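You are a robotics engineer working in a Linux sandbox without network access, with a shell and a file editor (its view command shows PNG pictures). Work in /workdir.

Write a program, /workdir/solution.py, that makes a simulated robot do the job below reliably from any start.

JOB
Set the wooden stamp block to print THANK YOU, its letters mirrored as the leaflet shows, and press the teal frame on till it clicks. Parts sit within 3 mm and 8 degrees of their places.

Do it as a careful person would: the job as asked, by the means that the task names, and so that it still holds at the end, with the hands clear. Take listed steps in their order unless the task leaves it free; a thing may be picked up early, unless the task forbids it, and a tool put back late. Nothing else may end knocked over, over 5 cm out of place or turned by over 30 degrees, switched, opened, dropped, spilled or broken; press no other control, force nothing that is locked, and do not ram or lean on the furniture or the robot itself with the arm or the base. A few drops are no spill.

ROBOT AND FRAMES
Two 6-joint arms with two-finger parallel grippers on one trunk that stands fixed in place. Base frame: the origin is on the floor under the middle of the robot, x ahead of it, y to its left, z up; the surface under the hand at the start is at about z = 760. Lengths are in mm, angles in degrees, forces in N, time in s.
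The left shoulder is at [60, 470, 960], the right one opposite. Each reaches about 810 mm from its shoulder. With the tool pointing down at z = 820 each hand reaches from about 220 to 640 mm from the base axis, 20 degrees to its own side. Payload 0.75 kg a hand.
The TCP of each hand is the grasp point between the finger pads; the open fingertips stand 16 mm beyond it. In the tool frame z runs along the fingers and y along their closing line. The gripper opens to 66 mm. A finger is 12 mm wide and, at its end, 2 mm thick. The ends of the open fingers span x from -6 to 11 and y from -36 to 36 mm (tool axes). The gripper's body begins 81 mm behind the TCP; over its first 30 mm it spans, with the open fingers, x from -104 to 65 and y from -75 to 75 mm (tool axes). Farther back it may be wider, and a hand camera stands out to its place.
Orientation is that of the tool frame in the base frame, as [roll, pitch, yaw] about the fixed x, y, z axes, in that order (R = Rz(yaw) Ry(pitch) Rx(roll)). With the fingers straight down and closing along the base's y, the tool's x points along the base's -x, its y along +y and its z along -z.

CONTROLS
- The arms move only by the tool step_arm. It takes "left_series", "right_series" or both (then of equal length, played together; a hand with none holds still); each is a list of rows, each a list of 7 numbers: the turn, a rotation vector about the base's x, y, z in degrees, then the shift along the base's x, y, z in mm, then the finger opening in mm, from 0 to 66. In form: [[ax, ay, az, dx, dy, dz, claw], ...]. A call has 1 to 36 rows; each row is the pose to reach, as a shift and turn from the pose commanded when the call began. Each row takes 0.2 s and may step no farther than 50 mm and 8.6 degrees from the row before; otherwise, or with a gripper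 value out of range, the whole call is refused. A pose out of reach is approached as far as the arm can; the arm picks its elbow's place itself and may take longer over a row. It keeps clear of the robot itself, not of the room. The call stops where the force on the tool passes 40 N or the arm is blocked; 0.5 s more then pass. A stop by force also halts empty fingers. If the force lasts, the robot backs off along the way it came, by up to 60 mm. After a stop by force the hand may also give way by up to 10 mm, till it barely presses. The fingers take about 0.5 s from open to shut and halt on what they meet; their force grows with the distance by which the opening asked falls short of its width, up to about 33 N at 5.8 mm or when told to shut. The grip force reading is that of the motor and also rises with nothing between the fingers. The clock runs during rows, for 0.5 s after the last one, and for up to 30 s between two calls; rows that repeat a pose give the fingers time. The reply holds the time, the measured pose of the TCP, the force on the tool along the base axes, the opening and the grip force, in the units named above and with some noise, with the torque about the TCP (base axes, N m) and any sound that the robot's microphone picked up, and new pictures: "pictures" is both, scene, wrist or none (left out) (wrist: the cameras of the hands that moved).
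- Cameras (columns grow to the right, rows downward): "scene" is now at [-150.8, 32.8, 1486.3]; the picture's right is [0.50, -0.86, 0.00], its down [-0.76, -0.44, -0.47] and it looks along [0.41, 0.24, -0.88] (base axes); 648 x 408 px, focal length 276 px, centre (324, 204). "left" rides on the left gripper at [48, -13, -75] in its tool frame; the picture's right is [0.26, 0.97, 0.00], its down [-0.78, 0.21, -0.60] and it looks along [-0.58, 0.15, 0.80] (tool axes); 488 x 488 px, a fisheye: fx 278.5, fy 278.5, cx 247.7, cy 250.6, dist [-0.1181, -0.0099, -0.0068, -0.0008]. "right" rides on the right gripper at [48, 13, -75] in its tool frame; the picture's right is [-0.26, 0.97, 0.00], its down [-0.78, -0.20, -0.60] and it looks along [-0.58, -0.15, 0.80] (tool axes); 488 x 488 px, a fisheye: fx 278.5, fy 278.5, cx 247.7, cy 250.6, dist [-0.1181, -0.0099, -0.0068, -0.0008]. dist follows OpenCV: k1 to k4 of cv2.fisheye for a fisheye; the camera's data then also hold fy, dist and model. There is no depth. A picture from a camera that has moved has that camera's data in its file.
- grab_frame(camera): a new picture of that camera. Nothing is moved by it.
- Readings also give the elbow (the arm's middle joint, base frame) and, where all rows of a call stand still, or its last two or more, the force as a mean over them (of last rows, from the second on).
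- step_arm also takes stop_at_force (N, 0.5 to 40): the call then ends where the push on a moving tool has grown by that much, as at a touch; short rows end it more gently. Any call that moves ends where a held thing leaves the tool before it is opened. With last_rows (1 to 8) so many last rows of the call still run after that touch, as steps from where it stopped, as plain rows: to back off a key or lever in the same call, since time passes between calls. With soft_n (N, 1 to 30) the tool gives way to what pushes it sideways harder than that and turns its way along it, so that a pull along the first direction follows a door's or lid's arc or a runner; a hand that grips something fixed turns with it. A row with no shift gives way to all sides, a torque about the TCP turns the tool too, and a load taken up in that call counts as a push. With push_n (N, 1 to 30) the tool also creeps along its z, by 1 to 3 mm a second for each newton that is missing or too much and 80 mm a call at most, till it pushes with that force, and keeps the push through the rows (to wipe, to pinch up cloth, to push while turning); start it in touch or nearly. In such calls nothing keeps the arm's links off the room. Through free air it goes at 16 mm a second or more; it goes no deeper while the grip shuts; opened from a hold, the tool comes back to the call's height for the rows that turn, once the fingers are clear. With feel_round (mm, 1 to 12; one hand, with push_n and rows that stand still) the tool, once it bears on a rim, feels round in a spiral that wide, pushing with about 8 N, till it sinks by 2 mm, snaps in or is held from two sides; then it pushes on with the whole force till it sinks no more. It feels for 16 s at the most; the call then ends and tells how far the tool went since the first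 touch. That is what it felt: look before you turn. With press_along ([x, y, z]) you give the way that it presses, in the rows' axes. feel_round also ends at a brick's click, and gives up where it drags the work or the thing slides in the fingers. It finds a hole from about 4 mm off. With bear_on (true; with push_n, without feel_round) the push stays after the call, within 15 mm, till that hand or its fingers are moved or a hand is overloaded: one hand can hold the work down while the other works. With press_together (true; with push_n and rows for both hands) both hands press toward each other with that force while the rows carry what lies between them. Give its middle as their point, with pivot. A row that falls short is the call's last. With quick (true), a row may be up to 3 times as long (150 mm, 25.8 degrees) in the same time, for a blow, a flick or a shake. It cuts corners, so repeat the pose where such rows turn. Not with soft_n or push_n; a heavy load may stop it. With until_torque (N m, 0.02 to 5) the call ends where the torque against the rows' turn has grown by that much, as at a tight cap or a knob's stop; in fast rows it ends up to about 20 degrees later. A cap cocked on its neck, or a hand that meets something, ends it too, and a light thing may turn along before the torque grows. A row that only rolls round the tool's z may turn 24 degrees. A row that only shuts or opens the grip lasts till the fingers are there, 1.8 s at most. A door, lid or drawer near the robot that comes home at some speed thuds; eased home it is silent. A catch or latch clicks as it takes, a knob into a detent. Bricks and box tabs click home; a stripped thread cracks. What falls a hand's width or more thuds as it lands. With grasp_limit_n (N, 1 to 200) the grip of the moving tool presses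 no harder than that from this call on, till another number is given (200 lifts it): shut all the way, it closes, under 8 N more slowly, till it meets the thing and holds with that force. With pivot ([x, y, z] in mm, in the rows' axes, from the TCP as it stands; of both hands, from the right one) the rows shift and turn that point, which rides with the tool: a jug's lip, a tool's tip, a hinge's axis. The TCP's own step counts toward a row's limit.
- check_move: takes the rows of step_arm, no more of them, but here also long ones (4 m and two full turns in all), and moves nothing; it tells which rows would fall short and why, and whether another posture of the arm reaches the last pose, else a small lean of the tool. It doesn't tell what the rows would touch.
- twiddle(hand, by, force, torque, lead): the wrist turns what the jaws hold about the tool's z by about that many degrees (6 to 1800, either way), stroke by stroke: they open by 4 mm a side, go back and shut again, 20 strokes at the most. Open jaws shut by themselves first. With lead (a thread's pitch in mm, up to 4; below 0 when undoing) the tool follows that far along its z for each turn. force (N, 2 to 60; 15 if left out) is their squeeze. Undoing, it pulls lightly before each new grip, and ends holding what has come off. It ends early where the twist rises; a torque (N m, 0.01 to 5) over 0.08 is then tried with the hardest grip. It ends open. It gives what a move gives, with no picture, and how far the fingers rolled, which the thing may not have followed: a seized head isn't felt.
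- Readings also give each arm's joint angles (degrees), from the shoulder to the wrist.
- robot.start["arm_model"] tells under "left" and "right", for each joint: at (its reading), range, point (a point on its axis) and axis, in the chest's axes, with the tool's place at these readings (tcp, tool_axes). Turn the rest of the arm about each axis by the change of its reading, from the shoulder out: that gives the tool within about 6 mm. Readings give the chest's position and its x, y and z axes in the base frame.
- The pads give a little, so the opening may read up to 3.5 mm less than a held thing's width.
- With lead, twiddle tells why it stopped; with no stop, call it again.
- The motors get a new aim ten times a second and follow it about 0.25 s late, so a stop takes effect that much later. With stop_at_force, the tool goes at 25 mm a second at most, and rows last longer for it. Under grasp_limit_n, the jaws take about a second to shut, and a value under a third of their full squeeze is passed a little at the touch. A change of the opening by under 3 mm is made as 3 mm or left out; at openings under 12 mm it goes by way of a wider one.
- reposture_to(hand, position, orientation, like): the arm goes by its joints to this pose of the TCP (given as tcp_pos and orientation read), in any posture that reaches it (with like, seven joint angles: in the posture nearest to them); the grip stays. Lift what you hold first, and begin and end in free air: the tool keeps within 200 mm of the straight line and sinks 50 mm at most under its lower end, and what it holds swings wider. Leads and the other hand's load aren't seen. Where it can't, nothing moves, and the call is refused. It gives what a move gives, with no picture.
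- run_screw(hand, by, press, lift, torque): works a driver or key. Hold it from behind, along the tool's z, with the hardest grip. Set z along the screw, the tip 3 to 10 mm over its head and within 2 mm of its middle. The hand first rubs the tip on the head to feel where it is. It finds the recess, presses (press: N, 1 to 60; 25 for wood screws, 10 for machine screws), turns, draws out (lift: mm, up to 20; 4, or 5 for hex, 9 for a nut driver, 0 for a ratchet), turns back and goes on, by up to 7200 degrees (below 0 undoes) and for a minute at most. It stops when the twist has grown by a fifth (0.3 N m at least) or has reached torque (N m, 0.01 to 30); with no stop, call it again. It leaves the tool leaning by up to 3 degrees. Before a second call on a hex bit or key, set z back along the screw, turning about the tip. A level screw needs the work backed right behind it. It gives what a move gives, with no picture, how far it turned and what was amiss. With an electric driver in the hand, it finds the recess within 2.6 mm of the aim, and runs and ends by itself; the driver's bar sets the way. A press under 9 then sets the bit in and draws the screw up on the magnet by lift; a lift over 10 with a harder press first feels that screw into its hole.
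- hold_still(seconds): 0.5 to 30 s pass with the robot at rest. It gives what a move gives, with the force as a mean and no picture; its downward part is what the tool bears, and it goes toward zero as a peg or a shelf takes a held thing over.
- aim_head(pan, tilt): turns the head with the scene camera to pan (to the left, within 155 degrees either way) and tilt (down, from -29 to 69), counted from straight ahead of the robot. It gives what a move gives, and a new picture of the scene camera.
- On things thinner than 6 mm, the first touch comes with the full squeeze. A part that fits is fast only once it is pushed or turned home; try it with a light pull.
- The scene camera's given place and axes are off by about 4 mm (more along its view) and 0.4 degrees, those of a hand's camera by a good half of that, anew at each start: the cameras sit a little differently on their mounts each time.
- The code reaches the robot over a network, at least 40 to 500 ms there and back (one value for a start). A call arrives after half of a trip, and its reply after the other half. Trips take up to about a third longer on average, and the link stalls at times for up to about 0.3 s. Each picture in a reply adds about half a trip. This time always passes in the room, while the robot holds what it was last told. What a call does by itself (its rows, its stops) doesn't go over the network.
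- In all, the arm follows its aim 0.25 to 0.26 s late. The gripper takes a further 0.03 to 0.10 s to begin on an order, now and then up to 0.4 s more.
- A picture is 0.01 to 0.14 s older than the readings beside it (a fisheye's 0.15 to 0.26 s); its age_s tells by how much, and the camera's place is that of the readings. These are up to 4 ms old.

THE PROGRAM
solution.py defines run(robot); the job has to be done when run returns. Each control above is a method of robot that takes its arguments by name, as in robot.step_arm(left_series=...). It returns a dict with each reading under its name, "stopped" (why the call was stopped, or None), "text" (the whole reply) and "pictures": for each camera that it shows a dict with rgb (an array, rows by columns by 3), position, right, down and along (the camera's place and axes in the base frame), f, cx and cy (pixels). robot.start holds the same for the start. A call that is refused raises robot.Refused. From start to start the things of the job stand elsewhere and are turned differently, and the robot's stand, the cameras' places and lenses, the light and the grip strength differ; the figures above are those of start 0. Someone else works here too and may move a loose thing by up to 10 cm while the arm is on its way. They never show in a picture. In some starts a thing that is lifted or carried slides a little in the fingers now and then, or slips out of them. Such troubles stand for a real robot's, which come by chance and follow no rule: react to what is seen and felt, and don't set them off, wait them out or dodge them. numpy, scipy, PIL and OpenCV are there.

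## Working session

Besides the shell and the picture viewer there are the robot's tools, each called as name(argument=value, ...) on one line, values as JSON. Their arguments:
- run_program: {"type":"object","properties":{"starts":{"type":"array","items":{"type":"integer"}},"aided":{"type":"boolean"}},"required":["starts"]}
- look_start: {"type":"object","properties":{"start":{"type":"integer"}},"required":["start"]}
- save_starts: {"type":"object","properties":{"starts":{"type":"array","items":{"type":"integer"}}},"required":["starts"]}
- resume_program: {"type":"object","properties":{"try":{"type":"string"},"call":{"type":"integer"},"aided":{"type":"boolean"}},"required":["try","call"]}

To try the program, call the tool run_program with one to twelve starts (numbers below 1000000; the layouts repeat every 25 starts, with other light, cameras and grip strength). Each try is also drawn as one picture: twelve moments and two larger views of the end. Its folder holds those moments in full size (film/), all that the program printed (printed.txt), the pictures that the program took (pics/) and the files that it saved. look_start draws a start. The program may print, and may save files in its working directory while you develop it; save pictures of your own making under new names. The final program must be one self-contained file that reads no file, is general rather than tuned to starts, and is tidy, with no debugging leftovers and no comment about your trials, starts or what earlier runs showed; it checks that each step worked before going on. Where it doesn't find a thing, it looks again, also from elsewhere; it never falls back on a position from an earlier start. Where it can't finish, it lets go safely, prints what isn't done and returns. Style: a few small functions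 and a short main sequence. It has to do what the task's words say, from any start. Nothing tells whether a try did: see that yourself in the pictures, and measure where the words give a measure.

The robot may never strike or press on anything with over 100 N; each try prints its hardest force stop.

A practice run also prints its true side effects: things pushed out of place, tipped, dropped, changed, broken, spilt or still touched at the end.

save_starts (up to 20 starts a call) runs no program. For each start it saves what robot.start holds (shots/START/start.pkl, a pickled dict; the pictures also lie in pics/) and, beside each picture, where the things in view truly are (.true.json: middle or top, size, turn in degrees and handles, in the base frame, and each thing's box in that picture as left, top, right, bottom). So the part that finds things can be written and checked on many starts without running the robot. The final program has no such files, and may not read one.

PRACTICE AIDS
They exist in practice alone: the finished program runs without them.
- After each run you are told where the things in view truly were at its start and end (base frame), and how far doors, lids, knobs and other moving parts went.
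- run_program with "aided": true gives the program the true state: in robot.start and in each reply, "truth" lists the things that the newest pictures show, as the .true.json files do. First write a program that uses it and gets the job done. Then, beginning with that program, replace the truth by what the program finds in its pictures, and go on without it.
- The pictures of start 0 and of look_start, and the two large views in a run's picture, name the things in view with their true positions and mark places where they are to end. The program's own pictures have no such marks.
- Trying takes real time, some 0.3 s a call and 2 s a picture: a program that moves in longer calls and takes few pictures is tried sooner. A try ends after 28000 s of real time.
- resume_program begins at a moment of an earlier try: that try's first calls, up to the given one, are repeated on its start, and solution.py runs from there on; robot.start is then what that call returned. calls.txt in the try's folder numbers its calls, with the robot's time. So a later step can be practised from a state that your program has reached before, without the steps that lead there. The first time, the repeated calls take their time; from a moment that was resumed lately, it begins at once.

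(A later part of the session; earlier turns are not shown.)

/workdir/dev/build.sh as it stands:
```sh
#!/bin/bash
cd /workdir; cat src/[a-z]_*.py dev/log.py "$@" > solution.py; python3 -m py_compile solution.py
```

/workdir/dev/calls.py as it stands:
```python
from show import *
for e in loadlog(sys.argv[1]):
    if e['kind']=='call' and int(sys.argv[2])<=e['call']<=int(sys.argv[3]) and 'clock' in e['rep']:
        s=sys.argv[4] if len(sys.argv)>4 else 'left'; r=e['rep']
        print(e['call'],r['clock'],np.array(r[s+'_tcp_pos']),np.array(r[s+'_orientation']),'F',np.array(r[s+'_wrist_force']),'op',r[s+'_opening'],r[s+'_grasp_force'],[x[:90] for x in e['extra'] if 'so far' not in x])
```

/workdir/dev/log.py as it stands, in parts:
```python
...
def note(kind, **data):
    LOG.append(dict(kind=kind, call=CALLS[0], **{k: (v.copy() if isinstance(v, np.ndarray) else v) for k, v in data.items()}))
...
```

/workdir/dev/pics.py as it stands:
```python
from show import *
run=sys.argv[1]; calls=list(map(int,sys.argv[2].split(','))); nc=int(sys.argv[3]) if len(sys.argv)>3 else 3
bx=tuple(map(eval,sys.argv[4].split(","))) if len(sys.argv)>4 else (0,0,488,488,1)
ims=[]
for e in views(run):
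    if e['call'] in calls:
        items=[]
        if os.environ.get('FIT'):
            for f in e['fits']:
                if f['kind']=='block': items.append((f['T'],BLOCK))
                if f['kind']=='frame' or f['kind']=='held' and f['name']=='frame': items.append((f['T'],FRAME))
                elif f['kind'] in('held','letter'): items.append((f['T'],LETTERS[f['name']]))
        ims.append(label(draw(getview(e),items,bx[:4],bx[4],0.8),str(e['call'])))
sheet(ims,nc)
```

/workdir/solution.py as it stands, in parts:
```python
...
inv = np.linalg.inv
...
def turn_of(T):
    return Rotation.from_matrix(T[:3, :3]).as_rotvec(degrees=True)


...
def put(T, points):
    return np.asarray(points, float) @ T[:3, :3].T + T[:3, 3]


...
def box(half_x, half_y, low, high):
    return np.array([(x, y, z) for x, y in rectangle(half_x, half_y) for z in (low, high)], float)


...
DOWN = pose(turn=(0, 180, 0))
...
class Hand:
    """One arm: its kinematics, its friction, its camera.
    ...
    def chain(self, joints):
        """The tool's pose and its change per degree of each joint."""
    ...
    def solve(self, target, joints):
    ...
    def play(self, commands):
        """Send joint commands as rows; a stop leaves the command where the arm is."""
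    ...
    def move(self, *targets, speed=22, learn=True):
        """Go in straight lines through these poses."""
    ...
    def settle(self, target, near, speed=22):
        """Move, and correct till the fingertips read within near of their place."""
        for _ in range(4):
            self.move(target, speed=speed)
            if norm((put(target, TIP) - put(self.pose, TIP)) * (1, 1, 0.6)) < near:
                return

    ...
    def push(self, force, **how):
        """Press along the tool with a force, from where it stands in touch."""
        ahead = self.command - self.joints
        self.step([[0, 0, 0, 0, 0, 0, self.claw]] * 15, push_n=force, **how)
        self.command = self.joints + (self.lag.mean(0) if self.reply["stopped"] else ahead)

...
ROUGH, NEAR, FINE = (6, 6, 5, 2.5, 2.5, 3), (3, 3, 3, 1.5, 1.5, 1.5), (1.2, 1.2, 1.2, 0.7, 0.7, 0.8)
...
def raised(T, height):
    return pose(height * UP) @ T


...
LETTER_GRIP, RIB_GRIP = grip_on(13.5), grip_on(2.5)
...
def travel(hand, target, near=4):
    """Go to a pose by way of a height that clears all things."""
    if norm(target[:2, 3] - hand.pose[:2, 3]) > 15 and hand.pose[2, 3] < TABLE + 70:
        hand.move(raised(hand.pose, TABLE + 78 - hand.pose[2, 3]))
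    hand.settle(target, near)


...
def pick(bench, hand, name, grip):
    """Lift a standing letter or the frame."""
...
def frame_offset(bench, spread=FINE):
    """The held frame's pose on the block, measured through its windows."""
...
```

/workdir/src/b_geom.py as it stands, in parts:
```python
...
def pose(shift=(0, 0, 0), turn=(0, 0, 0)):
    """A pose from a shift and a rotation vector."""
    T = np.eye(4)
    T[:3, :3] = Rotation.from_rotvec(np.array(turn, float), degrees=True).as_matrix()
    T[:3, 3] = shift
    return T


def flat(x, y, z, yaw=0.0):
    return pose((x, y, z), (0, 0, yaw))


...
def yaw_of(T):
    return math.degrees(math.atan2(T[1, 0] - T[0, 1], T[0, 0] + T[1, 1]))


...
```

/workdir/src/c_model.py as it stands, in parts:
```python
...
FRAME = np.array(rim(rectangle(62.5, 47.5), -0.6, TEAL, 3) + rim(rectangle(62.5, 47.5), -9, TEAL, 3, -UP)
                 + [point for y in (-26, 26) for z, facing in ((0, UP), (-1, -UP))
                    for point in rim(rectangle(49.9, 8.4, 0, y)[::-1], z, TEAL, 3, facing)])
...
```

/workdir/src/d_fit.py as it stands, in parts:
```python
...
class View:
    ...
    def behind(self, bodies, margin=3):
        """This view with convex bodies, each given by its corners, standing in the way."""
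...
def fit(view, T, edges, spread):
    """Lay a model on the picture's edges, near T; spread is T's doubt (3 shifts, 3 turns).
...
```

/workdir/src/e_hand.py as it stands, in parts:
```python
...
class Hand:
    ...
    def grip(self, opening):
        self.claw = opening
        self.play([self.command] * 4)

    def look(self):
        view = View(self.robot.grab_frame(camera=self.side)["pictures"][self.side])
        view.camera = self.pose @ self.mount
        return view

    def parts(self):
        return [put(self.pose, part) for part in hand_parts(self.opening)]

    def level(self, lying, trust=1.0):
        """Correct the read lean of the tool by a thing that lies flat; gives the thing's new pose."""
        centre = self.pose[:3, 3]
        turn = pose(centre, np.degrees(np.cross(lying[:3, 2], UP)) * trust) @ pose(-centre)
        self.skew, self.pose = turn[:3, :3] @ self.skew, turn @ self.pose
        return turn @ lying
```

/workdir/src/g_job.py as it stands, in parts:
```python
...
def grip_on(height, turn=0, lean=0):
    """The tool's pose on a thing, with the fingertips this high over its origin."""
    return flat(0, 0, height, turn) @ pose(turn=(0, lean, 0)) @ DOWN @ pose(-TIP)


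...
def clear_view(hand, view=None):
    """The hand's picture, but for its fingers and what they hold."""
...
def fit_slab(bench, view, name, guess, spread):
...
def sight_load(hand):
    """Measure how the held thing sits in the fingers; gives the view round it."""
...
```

```bash
cd /workdir && grep -c "feel_round" runs/01[3-8]*/solution.py; cat > dev/x4.py <<'E'
def rock(self, depth, swing):
    jacobian = self.chain(self.joints)[1]
    down = np.linalg.solve(jacobian, (0, 0, -depth, 0, 0, 0))
    sway = np.zeros((2, 6))
    sway[:, 3:] = np.linalg.solve(jacobian[[0, 1, 5], 3:], np.eye(3)[:, :2]).T * swing
    turns = np.arange(1, 19)
    size = np.minimum(1, np.minimum(turns, 18 - turns) / 4)
    self.play([self.command + down * min(1, k / 10) + s * np.array([math.cos(1.2 * k), math.sin(1.2 * k)]) @ sway for k, s in zip(turns, size)] + [self.command + down])
Hand.rock = rock
def fit_frame(bench):
    hand = bench.left
    rng = np.random.default_rng(1)
    f = lambda v: ' '.join(f'{x:.1f}' for x in v)
    pick(bench, hand, "frame", RIB_GRIP)
    hand.move(raised(hand.pose, 25))
    travel(hand, raised(bench.at["block"], 48) @ inv(hand.held))
    for cycle in range(8):
        hand.settle(raised(bench.at["block"], 34) @ inv(hand.held), 1.5, speed=5)
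        frame_offset(bench, NEAR)
        hand.settle(raised(bench.at["block"], 25) @ inv(hand.held), 1.0, speed=3)
        o = frame_offset(bench, NEAR); b0 = bench.at["block"]
        print('cycle', cycle, 'start', f(np.r_[o[:3, 3], turn_of(o)]))
        goal = o[2, 3]
        for ledge in (19, 9):
            depth = o[2, 3] - ledge + 2.5
            for k in range(5):
                if cycle % 4 == 3 and k:
                    hand.push(6, feel_round=3); print('   ', hand.reply['stopped'])
                else:
                    hand.rock(depth, 0 if cycle % 4 == 3 else 2 + 0.7 * k)
                o = frame_offset(bench, NEAR); depth = 0.7
                print('  ', ledge, f(np.r_[o[:3, 3], turn_of(o)]), 'F', hand.force, 'held', f(turn_of(DOWN @ hand.held)[:2]), 'blk', f((inv(b0) @ bench.at['block'])[:3, 3]))
                if put(o, box(50, 34, 0, 0))[:, 2].max() < ledge - 1.2: break
            else: break
        hand.move(raised(hand.pose, 30), speed=4)
E
dev/build.sh dev/resume.py dev/x4.py
```

```text
runs/013_start0/solution.py:1
runs/013_start1/solution.py:1
runs/014_start1/solution.py:1
runs/015_start2/solution.py:2
runs/015_start3/solution.py:2
runs/016_start2/solution.py:1
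runs/017_start2/solution.py:1
runs/018_start2/solution.py:1
```

resume_program(try="019_start23", call=357)

```text
start 23: the program ran to its end; ended at 1097 s after 167 calls; force stops 0; side effects: stamp frame is still touched; picture: runs/022_start23/film.png
truly, at the start (base frame, mm): wooden stamp block middle [445.0, 86.0, 772.0], turned -106.0 degrees; letter a block middle [474.0, -73.0, 776.0], turned -94.0 degrees; letter h block middle [471.0, -121.0, 776.0], turned -94.0 degrees; letter k block middle [468.0, -169.0, 776.0], turned -94.0 degrees; letter n block middle [465.0, -217.0, 776.0], turned -94.0 degrees; letter o block middle [425.0, -70.0, 776.0], turned -94.0 degrees; letter t block middle [421.0, -118.0, 776.0], turned -94.0 degrees; letter u block middle [418.0, -166.0, 776.0], turned -94.0 degrees; letter y block middle [415.0, -214.0, 776.0], turned -94.0 degrees; teal keeper frame middle [457.0, 252.0, 772.0], turned 111.0 degrees; green type tray middle [445.0, -144.0, 765.0], turned -94.0 degrees; scalloped lunch box front wall middle [363.0, -552.0, 913.0], turned to 71.9 degrees (shut 0.0, open 90.0); scalloped lunch box right front flap middle [272.0, -587.0, 899.0], turned to 82.6 degrees (shut 0.0, open 90.0)
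truly, at the end (base frame, mm): wooden stamp block middle [458.0, 81.0, 772.0], turned -101.0 degrees; letter a block middle [482.0, 76.0, 791.0], turned -101.0 degrees; letter k block middle [491.0, 117.0, 790.0], turned -101.0 degrees; letter n block middle [486.0, 97.0, 791.0], turned -101.0 degrees; letter o block middle [431.0, 85.0, 790.0], turned -101.0 degrees; letter u block middle [436.0, 106.0, 790.0], turned -101.0 degrees; letter y block middle [427.0, 65.0, 790.0], turned -101.0 degrees; teal keeper frame middle [454.0, 82.0, 807.0], turned 80.0 degrees; green type tray middle [445.0, -143.0, 765.0], turned -94.0 degrees; scalloped lunch box front wall middle [363.0, -552.0, 913.0], turned to 71.9 degrees (shut 0.0, open 90.0); scalloped lunch box right front flap middle [272.0, -587.0, 899.0], turned to 82.6 degrees (shut 0.0, open 90.0); scalloped lunch box left front flap middle [457.0, -579.0, 900.0], turned to 82.5 degrees (shut 0.0, open 90.0); scalloped lunch box middle [365.0, -603.0, 820.0], turned -178.0 degrees; scalloped lunch box right wall middle [265.0, -629.0, 845.0], turned to 69.4 degrees (shut 0.0, open 90.0); lid stamp leaflet middle [800.0, 167.0, 895.0], turned -91.0 degrees; rubber stamp middle [605.0, -495.0, 799.0], turned -82.0 degrees
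truly, parts that move: scalloped lunch box front wall turns from 0 (shut) to 90 (open) degrees: 71.9 at the start, 71.9 to 71.9 on the way, 71.9 at the end; scalloped lunch box right front flap turns from 0 (shut) to 90 (open) degrees: 82.6 at the start, 82.6 to 82.6 on the way, 82.6 at the end; scalloped lunch box left front flap turns from 0 (shut) to 90 (open) degrees: 82.5 at the start, 82.5 to 82.5 on the way, 82.5 at the end; scalloped lunch box right wall turns from 0 (shut) to 90 (open) degrees: 69.4 at the start, 69.4 to 69.4 on the way, 69.4 at the end
-3.2 held 0.3 0.1 blk 0.0 -0.3 0.4
   19 3.4 3.3 26.7 0.5 -1.6 -0.5 F -2.6 held 0.3 0.1 blk -0.3 -0.3 0.3
cycle 3 start 0.2 -2.4 25.4 0.1 0.0 -0.1
   19 0.4 -0.9 20.8 1.0 -0.1 0.0 F 6.6 held 1.3 -0.1 blk 0.3 0.5 -0.0
    stopped in row 15 (left hand): it sank and bears again, or is held from two sides; the commanded pose is now the measured one
   19 -0.1 -3.1 12.5 13.0 1.8 -1.9 F 1.6 held 11.6 -0.5 blk 1.8 6.8 1.1
    None
   19 -0.1 -3.7 12.5 13.4 2.2 -1.1 F 10.0 held 10.6 -0.5 blk 3.0 8.6 0.5
    None
   19 -0.3 -3.5 12.6 13.1 2.3 -0.9 F 7.7 held 10.0 -0.7 blk 3.9 6.5 0.8
    None
   19 0.2 -2.3 10.8 13.2 2.7 -0.6 F 10.5 held 10.5 -0.6 blk 5.5 6.3 2.4
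cycle 4 start 0.4 -1.4 23.6 -1.1 -0.8 0.2
   19 1.3 -0.8 22.7 -0.9 -1.0 0.0 F -4.7 held 0.4 1.8 blk -0.3 -0.1 0.0
   19 1.4 0.7 24.1 -0.6 -1.0 0.3 F -2.9 held 0.3 1.9 blk 0.0 -0.2 0.2
   19 1.2 0.0 24.2 -0.3 -0.9 0.2 F -4.0 held 0.4 1.9 blk 0.1 -0.2 0.0
   19 1.4 1.0 25.0 -0.6 -0.8 -0.2 F -2.4 held 0.3 1.9 blk 0.2 -0.4 0.0
   19 1.5 0.4 24.7 -0.6 -1.2 -0.1 F -3.2 held 0.2 1.9 blk 0.2 -0.1 -0.2
cycle 5 start -0.0 -1.9 23.3 -0.3 -0.3 0.0
   19 1.1 0.7 18.2 -0.1 -1.1 -0.0 F 3.1 held 0.2 1.8 blk -0.2 0.3 0.3
   19 0.7 0.4 17.4 -0.8 -0.7 0.5 F 3.2 held -0.4 1.7 blk 0.0 -0.2 0.3
   19 1.4 0.5 16.8 -1.1 0.3 -0.2 F 4.2 held -0.8 1.6 blk 0.4 0.3 0.4
   9 2.5 0.6 14.3 -4.0 -1.4 -0.4 F 8.9 held -3.5 0.8 blk 0.3 1.6 0.8
   9 2.7 0.3 13.3 -3.9 -1.9 -0.4 F 10.0 held -3.9 0.5 blk 0.2 2.7 1.6
   9 2.3 0.3 13.4 -3.9 -1.9 -0.2 F 8.7 held -3.7 0.1 blk 0.3 3.0 1.6
   9 1.6 0.2 13.2 -4.2 -0.9 -0.0 F 10.9 held -3.9 -0.0 blk 0.8 3.9 1.7
   9 0.9 0.5 13.1 -4.0 -1.3 0.7 F 15.7 held -4.7 -0.1 blk 1.3 4.1 1.3
cycle 6 start 0.3 -1.3 25.7 1.3 -0.0 0.1
   19 2.5 -0.2 25.0 2.1 -0.4 -0.0 F -3.5 held 0.3 -0.1 blk -0.3 -0.4 0.0
   19 2.3 0.7 25.5 2.1 -0.5 -0.1 F -1.2 held 0.2 -0.1 blk -0.3 -0.2 0.0
   19 2.9 0.3 24.6 2.2 -0.6 -0.2 F -2.9 held 0.3 -0.0 blk -0.1 -0.3 0.0
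   19 3.4 0.7 25.0 2.5 -1.0 -0.1 F -2.3 held 0.2 -0.0 blk -0.2 -0.4 0.3
   19 3.0 1.1 25.4 2.5 -0.9 -0.4 F -1.3 held 0.3 0.0 blk -0.2 -0.4 0.3
cycle 7 start 0.7 -1.4 24.2 -0.6 0.0 -0.2
   19 1.2 -0.0 23.1 -0.2 -0.3 -0.1 F -1.9 held 0.3 -0.1 blk -0.0 -0.1 0.1
    None
   19 4.1 -1.4 19.4 -0.8 0.7 0.1 F 12.2 held -1.4 3.0 blk 0.8 7.5 1.1
    None
   19 3.5 -1.2 18.3 1.5 0.7 -0.5 F 6.9 held 0.4 3.4 blk -0.2 6.3 1.1
    None
   19 2.3 -0.1 18.2 1.0 -0.9 -0.2 F 12.0 held -0.2 2.0 blk 1.5 6.8 0.4
    None
   19 2.1 -0.4 17.8 1.5 -0.3 0.2 F 13.4 held -0.2 1.8 blk 3.8 8.4 0.8
cpu 7
```

```bash
cd /workdir; head -30 runs/022_start23/printed.txt; ls runs/022_start23/film
```

```text
loose []
cycle 0 start 0.2 -1.0 25.2 0.6 0.2 0.1
   19 1.4 0.7 19.2 1.9 0.2 0.3 F 5.8 held 0.2 0.2 blk 0.2 1.1 -0.2
   19 -0.1 0.4 17.0 2.0 -0.5 -0.2 F 3.8 held 0.5 0.2 blk 0.1 1.4 0.7
   19 -0.1 -0.1 16.0 1.4 0.4 -0.1 F 0.3 held 0.3 0.3 blk 0.1 1.3 0.6
   9 0.1 0.1 7.9 2.5 -0.6 0.6 F 2.6 held 0.1 0.5 blk -0.3 1.4 0.2
   9 0.1 0.4 6.2 1.7 -1.6 0.2 F 1.4 held 0.1 0.5 blk -0.6 1.8 0.0
   9 -0.3 -0.2 5.0 0.8 -1.3 -0.2 F 0.6 held 0.3 0.5 blk 0.1 2.0 -0.4
cycle 1 start 0.8 -2.5 23.2 -0.8 0.3 -0.4
   19 0.9 -1.7 20.3 -0.6 -0.0 -0.3 F -3.1 held 0.7 0.3 blk 0.1 -1.0 0.3
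   19 1.2 -0.8 21.2 0.1 -0.3 -0.1 F -3.1 held 0.7 0.3 blk 0.2 -0.5 -0.0
   19 1.4 -0.3 22.0 0.3 -0.4 -0.1 F -1.2 held 0.5 0.2 blk 0.2 -1.1 0.0
   19 1.0 -2.1 21.9 -0.2 -0.4 -0.1 F -3.4 held 0.8 0.1 blk 0.1 -0.7 0.0
   19 1.6 -0.7 22.7 -0.0 -0.5 -0.3 F -3.4 held 0.4 0.1 blk 0.1 -0.7 -0.1
cycle 2 start 1.3 -0.3 25.0 0.0 -0.1 -0.2
   19 3.5 3.8 26.3 0.6 -1.1 -0.4 F -2.0 held 0.3 0.1 blk 0.4 -0.2 0.2
   19 3.0 3.4 25.7 0.6 -1.2 -0.4 F -2.8 held 0.3 0.1 blk 0.2 -0.3 0.5
   19 3.8 3.8 26.4 0.9 -1.4 -0.5 F -2.7 held 0.3 0.1 blk 0.1 -0.2 0.4
   19 4.0 3.7 26.6 0.9 -1.6 -0.5 F -3.2 held 0.3 0.1 blk 0.0 -0.3 0.4
   19 3.4 3.3 26.7 0.5 -1.6 -0.5 F -2.6 held 0.3 0.1 blk -0.3 -0.3 0.3
cycle 3 start 0.2 -2.4 25.4 0.1 0.0 -0.1
   19 0.4 -0.9 20.8 1.0 -0.1 0.0 F 6.6 held 1.3 -0.1 blk 0.3 0.5 -0.0
    stopped in row 15 (left hand): it sank and bears again, or is held from two sides; the commanded pose is now the measured one
   19 -0.1 -3.1 12.5 13.0 1.8 -1.9 F 1.6 held 11.6 -0.5 blk 1.8 6.8 1.1
    None
   19 -0.1 -3.7 12.5 13.4 2.2 -1.1 F 10.0 held 10.6 -0.5 blk 3.0 8.6 0.5
    None
   19 -0.3 -3.5 12.6 13.1 2.3 -0.9 F 7.7 held 10.0 -0.7 blk 3.9 6.5 0.8
    None
   19 0.2 -2.3 10.8 13.2 2.7 -0.6 F 10.5 held 10.5 -0.6 blk 5.5 6.3 2.4
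00_667s.png
01_704s.png
02_745s.png
03_785s.png
04_830s.png
05_883s.png
06_883s.png
07_929s.png
08_978s.png
09_1042s.png
10_1097s.png
11_1097s.png
```

```bash
cd /workdir && cat > dev/x4.py <<'E'
f = lambda v: ' '.join(f'{x:.1f}' for x in v)
def loose_frame(bench):
    hand = bench.left
    view = hand.look().behind(hand.parts()[::2], 0)
    last = bench.at["frame"]; top = bench.at["block"][2, 3]
    fits = [fit(view, flat(*last[:2, 3], top + z, yaw_of(last)), FRAME, (2, 2, 3, 2.5, 3.5, 1.5)) for z in (19, 12, 5)]
    place, share = max(fits, key=lambda f: f[1])
    place, share = fit(view, place, FRAME, (1, 1, 1, 1.5, 1.5, 1))
    note("frame", share=share, T=place)
    bench.at["frame"] = place
    hand.load = "frame"; block, s2 = fit_slab(bench, clear_view(hand, view), "block", bench.at["block"], NEAR); hand.load = None
    note("block", share=s2, T=block)
    if s2 > 0.45: bench.at["block"] = block
    o = inv(bench.at["block"]) @ place
    print(CALLS[0], '  ', f(np.r_[o[:3, 3], turn_of(o)]), f'{share:.2f} {s2:.2f}', 'blk', f(block[:3, 3]), end=' ')
    return o
def fit_frame(bench):
    hand = bench.left
    pick(bench, hand, "frame", RIB_GRIP)
    hand.move(raised(hand.pose, 25))
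    travel(hand, raised(bench.at["block"], 48) @ inv(hand.held))
    for cycle in range(8):
        hand.settle(raised(bench.at["block"], 36) @ inv(hand.held), 1.5, speed=5)
        frame_offset(bench, NEAR)
        hand.move(raised(bench.at["block"], 28) @ inv(hand.held), speed=3)
        frame_offset(bench, NEAR)
        hand.move(raised(bench.at["block"], 23) @ inv(hand.held), speed=2)
        o = inv(bench.at["block"]) @ hand.pose @ hand.held
        print('\ncycle', cycle, 'start', f(np.r_[o[:3, 3], turn_of(o)]))
        bench.at["frame"], hand.load = hand.pose @ hand.held, None
        hand.grip(9)
        for k in range(8):
            o = loose_frame(bench)
            if put(o, box(50, 34, 0, 0))[:, 2].max() < 6.5: break
            fr = bench.at["frame"]; level = flat(*fr[:3, 3], yaw_of(bench.at["block"]))
            pitch = turn_of(o)[1]
            if abs(pitch) > 1.7:
                print('nudge')
                hand.settle(level @ grip_on(4), 1.5, speed=3)
                hand.grip(0)
                hand.move(pose(level[:3, 0] * -2 * np.sign(pitch)) @ hand.pose, speed=1, learn=False)
                hand.grip(9)
            else:
                print('sweep', hand.opening)
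                side = -np.sign(o[1, 3]); reach = (hand.opening - 4) / 2 + 2
                centre = level @ pose((0, -o[1, 3], 0))
                hand.move(*[centre @ pose((0, y, 0)) @ grip_on(5) for y in (0, side * reach, -side * reach, 0)], speed=2, learn=False)
        fr = bench.at["frame"]
        hand.settle(flat(*fr[:3, 3], yaw_of(fr)) @ RIB_GRIP, 1.5, speed=4)
        hand.grip(0); hand.load, hand.held = "frame", inv(hand.pose) @ fr
        hand.move(raised(hand.pose, 32), speed=4)
        sight_load(hand)
E
dev/build.sh dev/resume.py dev/x4.py
```

```text
(no output)
```

resume_program(try="019_start23", call=357)

```text
start 23: the program ran to its end; ended at 766 s after 62 calls; force stops 0; side effects: none; picture: runs/023_start23/film.png
truly, at the start (base frame, mm): wooden stamp block middle [445.0, 86.0, 772.0], turned -106.0 degrees; letter a block middle [474.0, -73.0, 776.0], turned -94.0 degrees; letter h block middle [471.0, -121.0, 776.0], turned -94.0 degrees; letter k block middle [468.0, -169.0, 776.0], turned -94.0 degrees; letter n block middle [465.0, -217.0, 776.0], turned -94.0 degrees; letter o block middle [425.0, -70.0, 776.0], turned -94.0 degrees; letter t block middle [421.0, -118.0, 776.0], turned -94.0 degrees; letter u block middle [418.0, -166.0, 776.0], turned -94.0 degrees; letter y block middle [415.0, -214.0, 776.0], turned -94.0 degrees; teal keeper frame middle [457.0, 252.0, 772.0], turned 111.0 degrees; green type tray middle [445.0, -144.0, 765.0], turned -94.0 degrees; scalloped lunch box front wall middle [363.0, -552.0, 913.0], turned to 71.9 degrees (shut 0.0, open 90.0); scalloped lunch box right front flap middle [272.0, -587.0, 899.0], turned to 82.6 degrees (shut 0.0, open 90.0)
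truly, at the end (base frame, mm): wooden stamp block middle [447.0, 90.0, 772.0], turned -105.0 degrees; letter a block middle [473.0, 84.0, 790.0], turned -105.0 degrees; letter h block middle [467.0, 64.0, 790.0], turned -105.0 degrees; letter k block middle [483.0, 124.0, 790.0], turned -105.0 degrees; letter n block middle [478.0, 104.0, 790.0], turned -105.0 degrees; letter o block middle [422.0, 97.0, 790.0], turned -105.0 degrees; letter t block middle [462.0, 43.0, 790.0], turned -105.0 degrees; letter u block middle [428.0, 117.0, 790.0], turned -105.0 degrees; letter y block middle [417.0, 77.0, 790.0], turned -105.0 degrees; teal keeper frame middle [447.0, 90.0, 789.0], turned 75.0 degrees; green type tray middle [445.0, -143.0, 765.0], turned -94.0 degrees; scalloped lunch box front wall middle [363.0, -552.0, 913.0], turned to 71.9 degrees (shut 0.0, open 90.0); scalloped lunch box right front flap middle [272.0, -587.0, 899.0], turned to 82.6 degrees (shut 0.0, open 90.0); scalloped lunch box left front flap middle [457.0, -579.0, 900.0], turned to 82.5 degrees (shut 0.0, open 90.0); scalloped lunch box middle [365.0, -603.0, 820.0], turned -178.0 degrees; scalloped lunch box right wall middle [265.0, -629.0, 845.0], turned to 69.4 degrees (shut 0.0, open 90.0)
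truly, parts that move: scalloped lunch box front wall turns from 0 (shut) to 90 (open) degrees: 71.9 at the start, 71.9 to 71.9 on the way, 71.9 at the end; scalloped lunch box right front flap turns from 0 (shut) to 90 (open) degrees: 82.6 at the start, 82.6 to 82.6 on the way, 82.6 at the end; scalloped lunch box left front flap turns from 0 (shut) to 90 (open) degrees: 82.5 at the start, 82.5 to 82.5 on the way, 82.5 at the end; scalloped lunch box right wall turns from 0 (shut) to 90 (open) degrees: 69.4 at the start, 69.4 to 69.4 on the way, 69.4 at the end; scalloped lunch box left wall turns from 0 (shut) to 90 (open) degrees: 69 at the start, 69 to 69 on the way, 69 at the end
loose []

cycle 0 start 0.9 -0.9 22.7 0.1 0.2 0.1
21    0.0 0.0 4.0 0.9 0.3 -0.0 0.63 0.71 blk 447.1 81.9 784.4 
cycle 1 start -0.1 -1.4 21.7 -0.3 -0.0 -0.1
35    0.1 -1.8 20.5 -0.5 -0.5 -0.2 0.75 0.74 blk 445.4 83.8 784.8 sweep 9.7
37    0.3 1.3 13.4 -8.7 -1.0 -0.4 0.67 0.73 blk 445.4 83.9 785.1 sweep 9.7
39    0.3 0.1 3.7 -0.3 -1.0 -0.3 0.69 0.71 blk 445.0 83.7 785.2 
cycle 2 start -0.2 -1.1 22.2 0.2 0.2 0.0
51    0.1 -1.6 19.7 -1.3 -0.0 -0.0 0.74 0.67 blk 443.2 84.3 784.7 sweep 9.7
53    -0.0 1.0 12.4 -8.0 -0.5 -0.2 0.69 0.62 blk 443.5 84.8 785.5 sweep 9.7
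55    0.0 -0.3 3.4 1.5 -0.1 -0.1 0.63 0.62 blk 441.3 85.1 785.5 Traceback (most recent call last):
  File "solution.py", line 1035, in run
    try: _run(Spy(robot))
         ~~~~^^^^^^^^^^^^
  File "solution.py", line 1056, in _run
    fit_frame(bench)
    ~~~~~~~~~^^^^^^^
  File "solution.py", line 1108, in fit_frame
    sight_load(hand)
    ~~~~~~~~~~^^^^^^
  File "solution.py", line 726, in sight_load
    raise Trouble(f"{hand.load} has slid in the fingers")
<run_path>.Trouble: frame has slid in the fingers

cpu 3
```

```bash
cd /workdir && head -c 2500 $(ls -d runs/*/ | tail -1)printed.txt
```

```text
loose []

cycle 0 start 0.9 -0.9 22.7 0.1 0.2 0.1
21    0.0 0.0 4.0 0.9 0.3 -0.0 0.63 0.71 blk 447.1 81.9 784.4 
cycle 1 start -0.1 -1.4 21.7 -0.3 -0.0 -0.1
35    0.1 -1.8 20.5 -0.5 -0.5 -0.2 0.75 0.74 blk 445.4 83.8 784.8 sweep 9.7
37    0.3 1.3 13.4 -8.7 -1.0 -0.4 0.67 0.73 blk 445.4 83.9 785.1 sweep 9.7
39    0.3 0.1 3.7 -0.3 -1.0 -0.3 0.69 0.71 blk 445.0 83.7 785.2 
cycle 2 start -0.2 -1.1 22.2 0.2 0.2 0.0
51    0.1 -1.6 19.7 -1.3 -0.0 -0.0 0.74 0.67 blk 443.2 84.3 784.7 sweep 9.7
53    -0.0 1.0 12.4 -8.0 -0.5 -0.2 0.69 0.62 blk 443.5 84.8 785.5 sweep 9.7
55    0.0 -0.3 3.4 1.5 -0.1 -0.1 0.63 0.62 blk 441.3 85.1 785.5 Traceback (most recent call last):
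  File "solution.py", line 1035, in run
    try: _run(Spy(robot))
         ~~~~^^^^^^^^^^^^
  File "solution.py", line 1056, in _run
    fit_frame(bench)
    ~~~~~~~~~^^^^^^^
  File "solution.py", line 1108, in fit_frame
    sight_load(hand)
    ~~~~~~~~~~^^^^^^
  File "solution.py", line 726, in sight_load
    raise Trouble(f"{hand.load} has slid in the fingers")
<run_path>.Trouble: frame has slid in the fingers

cpu 3
```

```bash
cd /workdir && python3 dev/calls.py 023_start23 52 62; python3 dev/pics.py 023_start23 37,53,55,62 4 60,0,428,380,1
```

```text
52 748.2 [443.0  81.2 825.9] [176.4   0.9  78.9] F [-15.5  16.4   0.3] op 9.7 0.1 []
54 753.5 [444.3  80.3 820.5] [176.0   1.1  78.6] F [ 17.4 -17.1  -4.7] op 9.7 0.1 []
56 755.8 [444.5  79.0 815.9] [175.3   1.5  78.7] F [  9.0  -8.0  14.7] op 10.0 0.9 []
57 757.5 [444.2  78.9 815.9] [174.9   1.4  78.5] F [  7.2  -6.2  14.6] op 9.7 0.6 []
58 759.2 [443.8  79.2 816.0] [175.0   1.4  78.5] F [ 11.2  -8.7  17.9] op 9.4 0.1 []
59 760.9 [442.9  79.4 815.9] [175.1   1.4  78.5] F [  5.4  -2.9  17.0] op 8.8 0.0 []
60 762.5 [440.9  79.0 815.3] [175.5   1.4  78.5] F [ -1.7   1.2  17.2] op 0.0 23.5 []
61 765.6 [435.6  83.1 837.1] [176.9   0.6  78.7] F [  0.1   1.6  -8.0] op 0.0 23.2 []
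```

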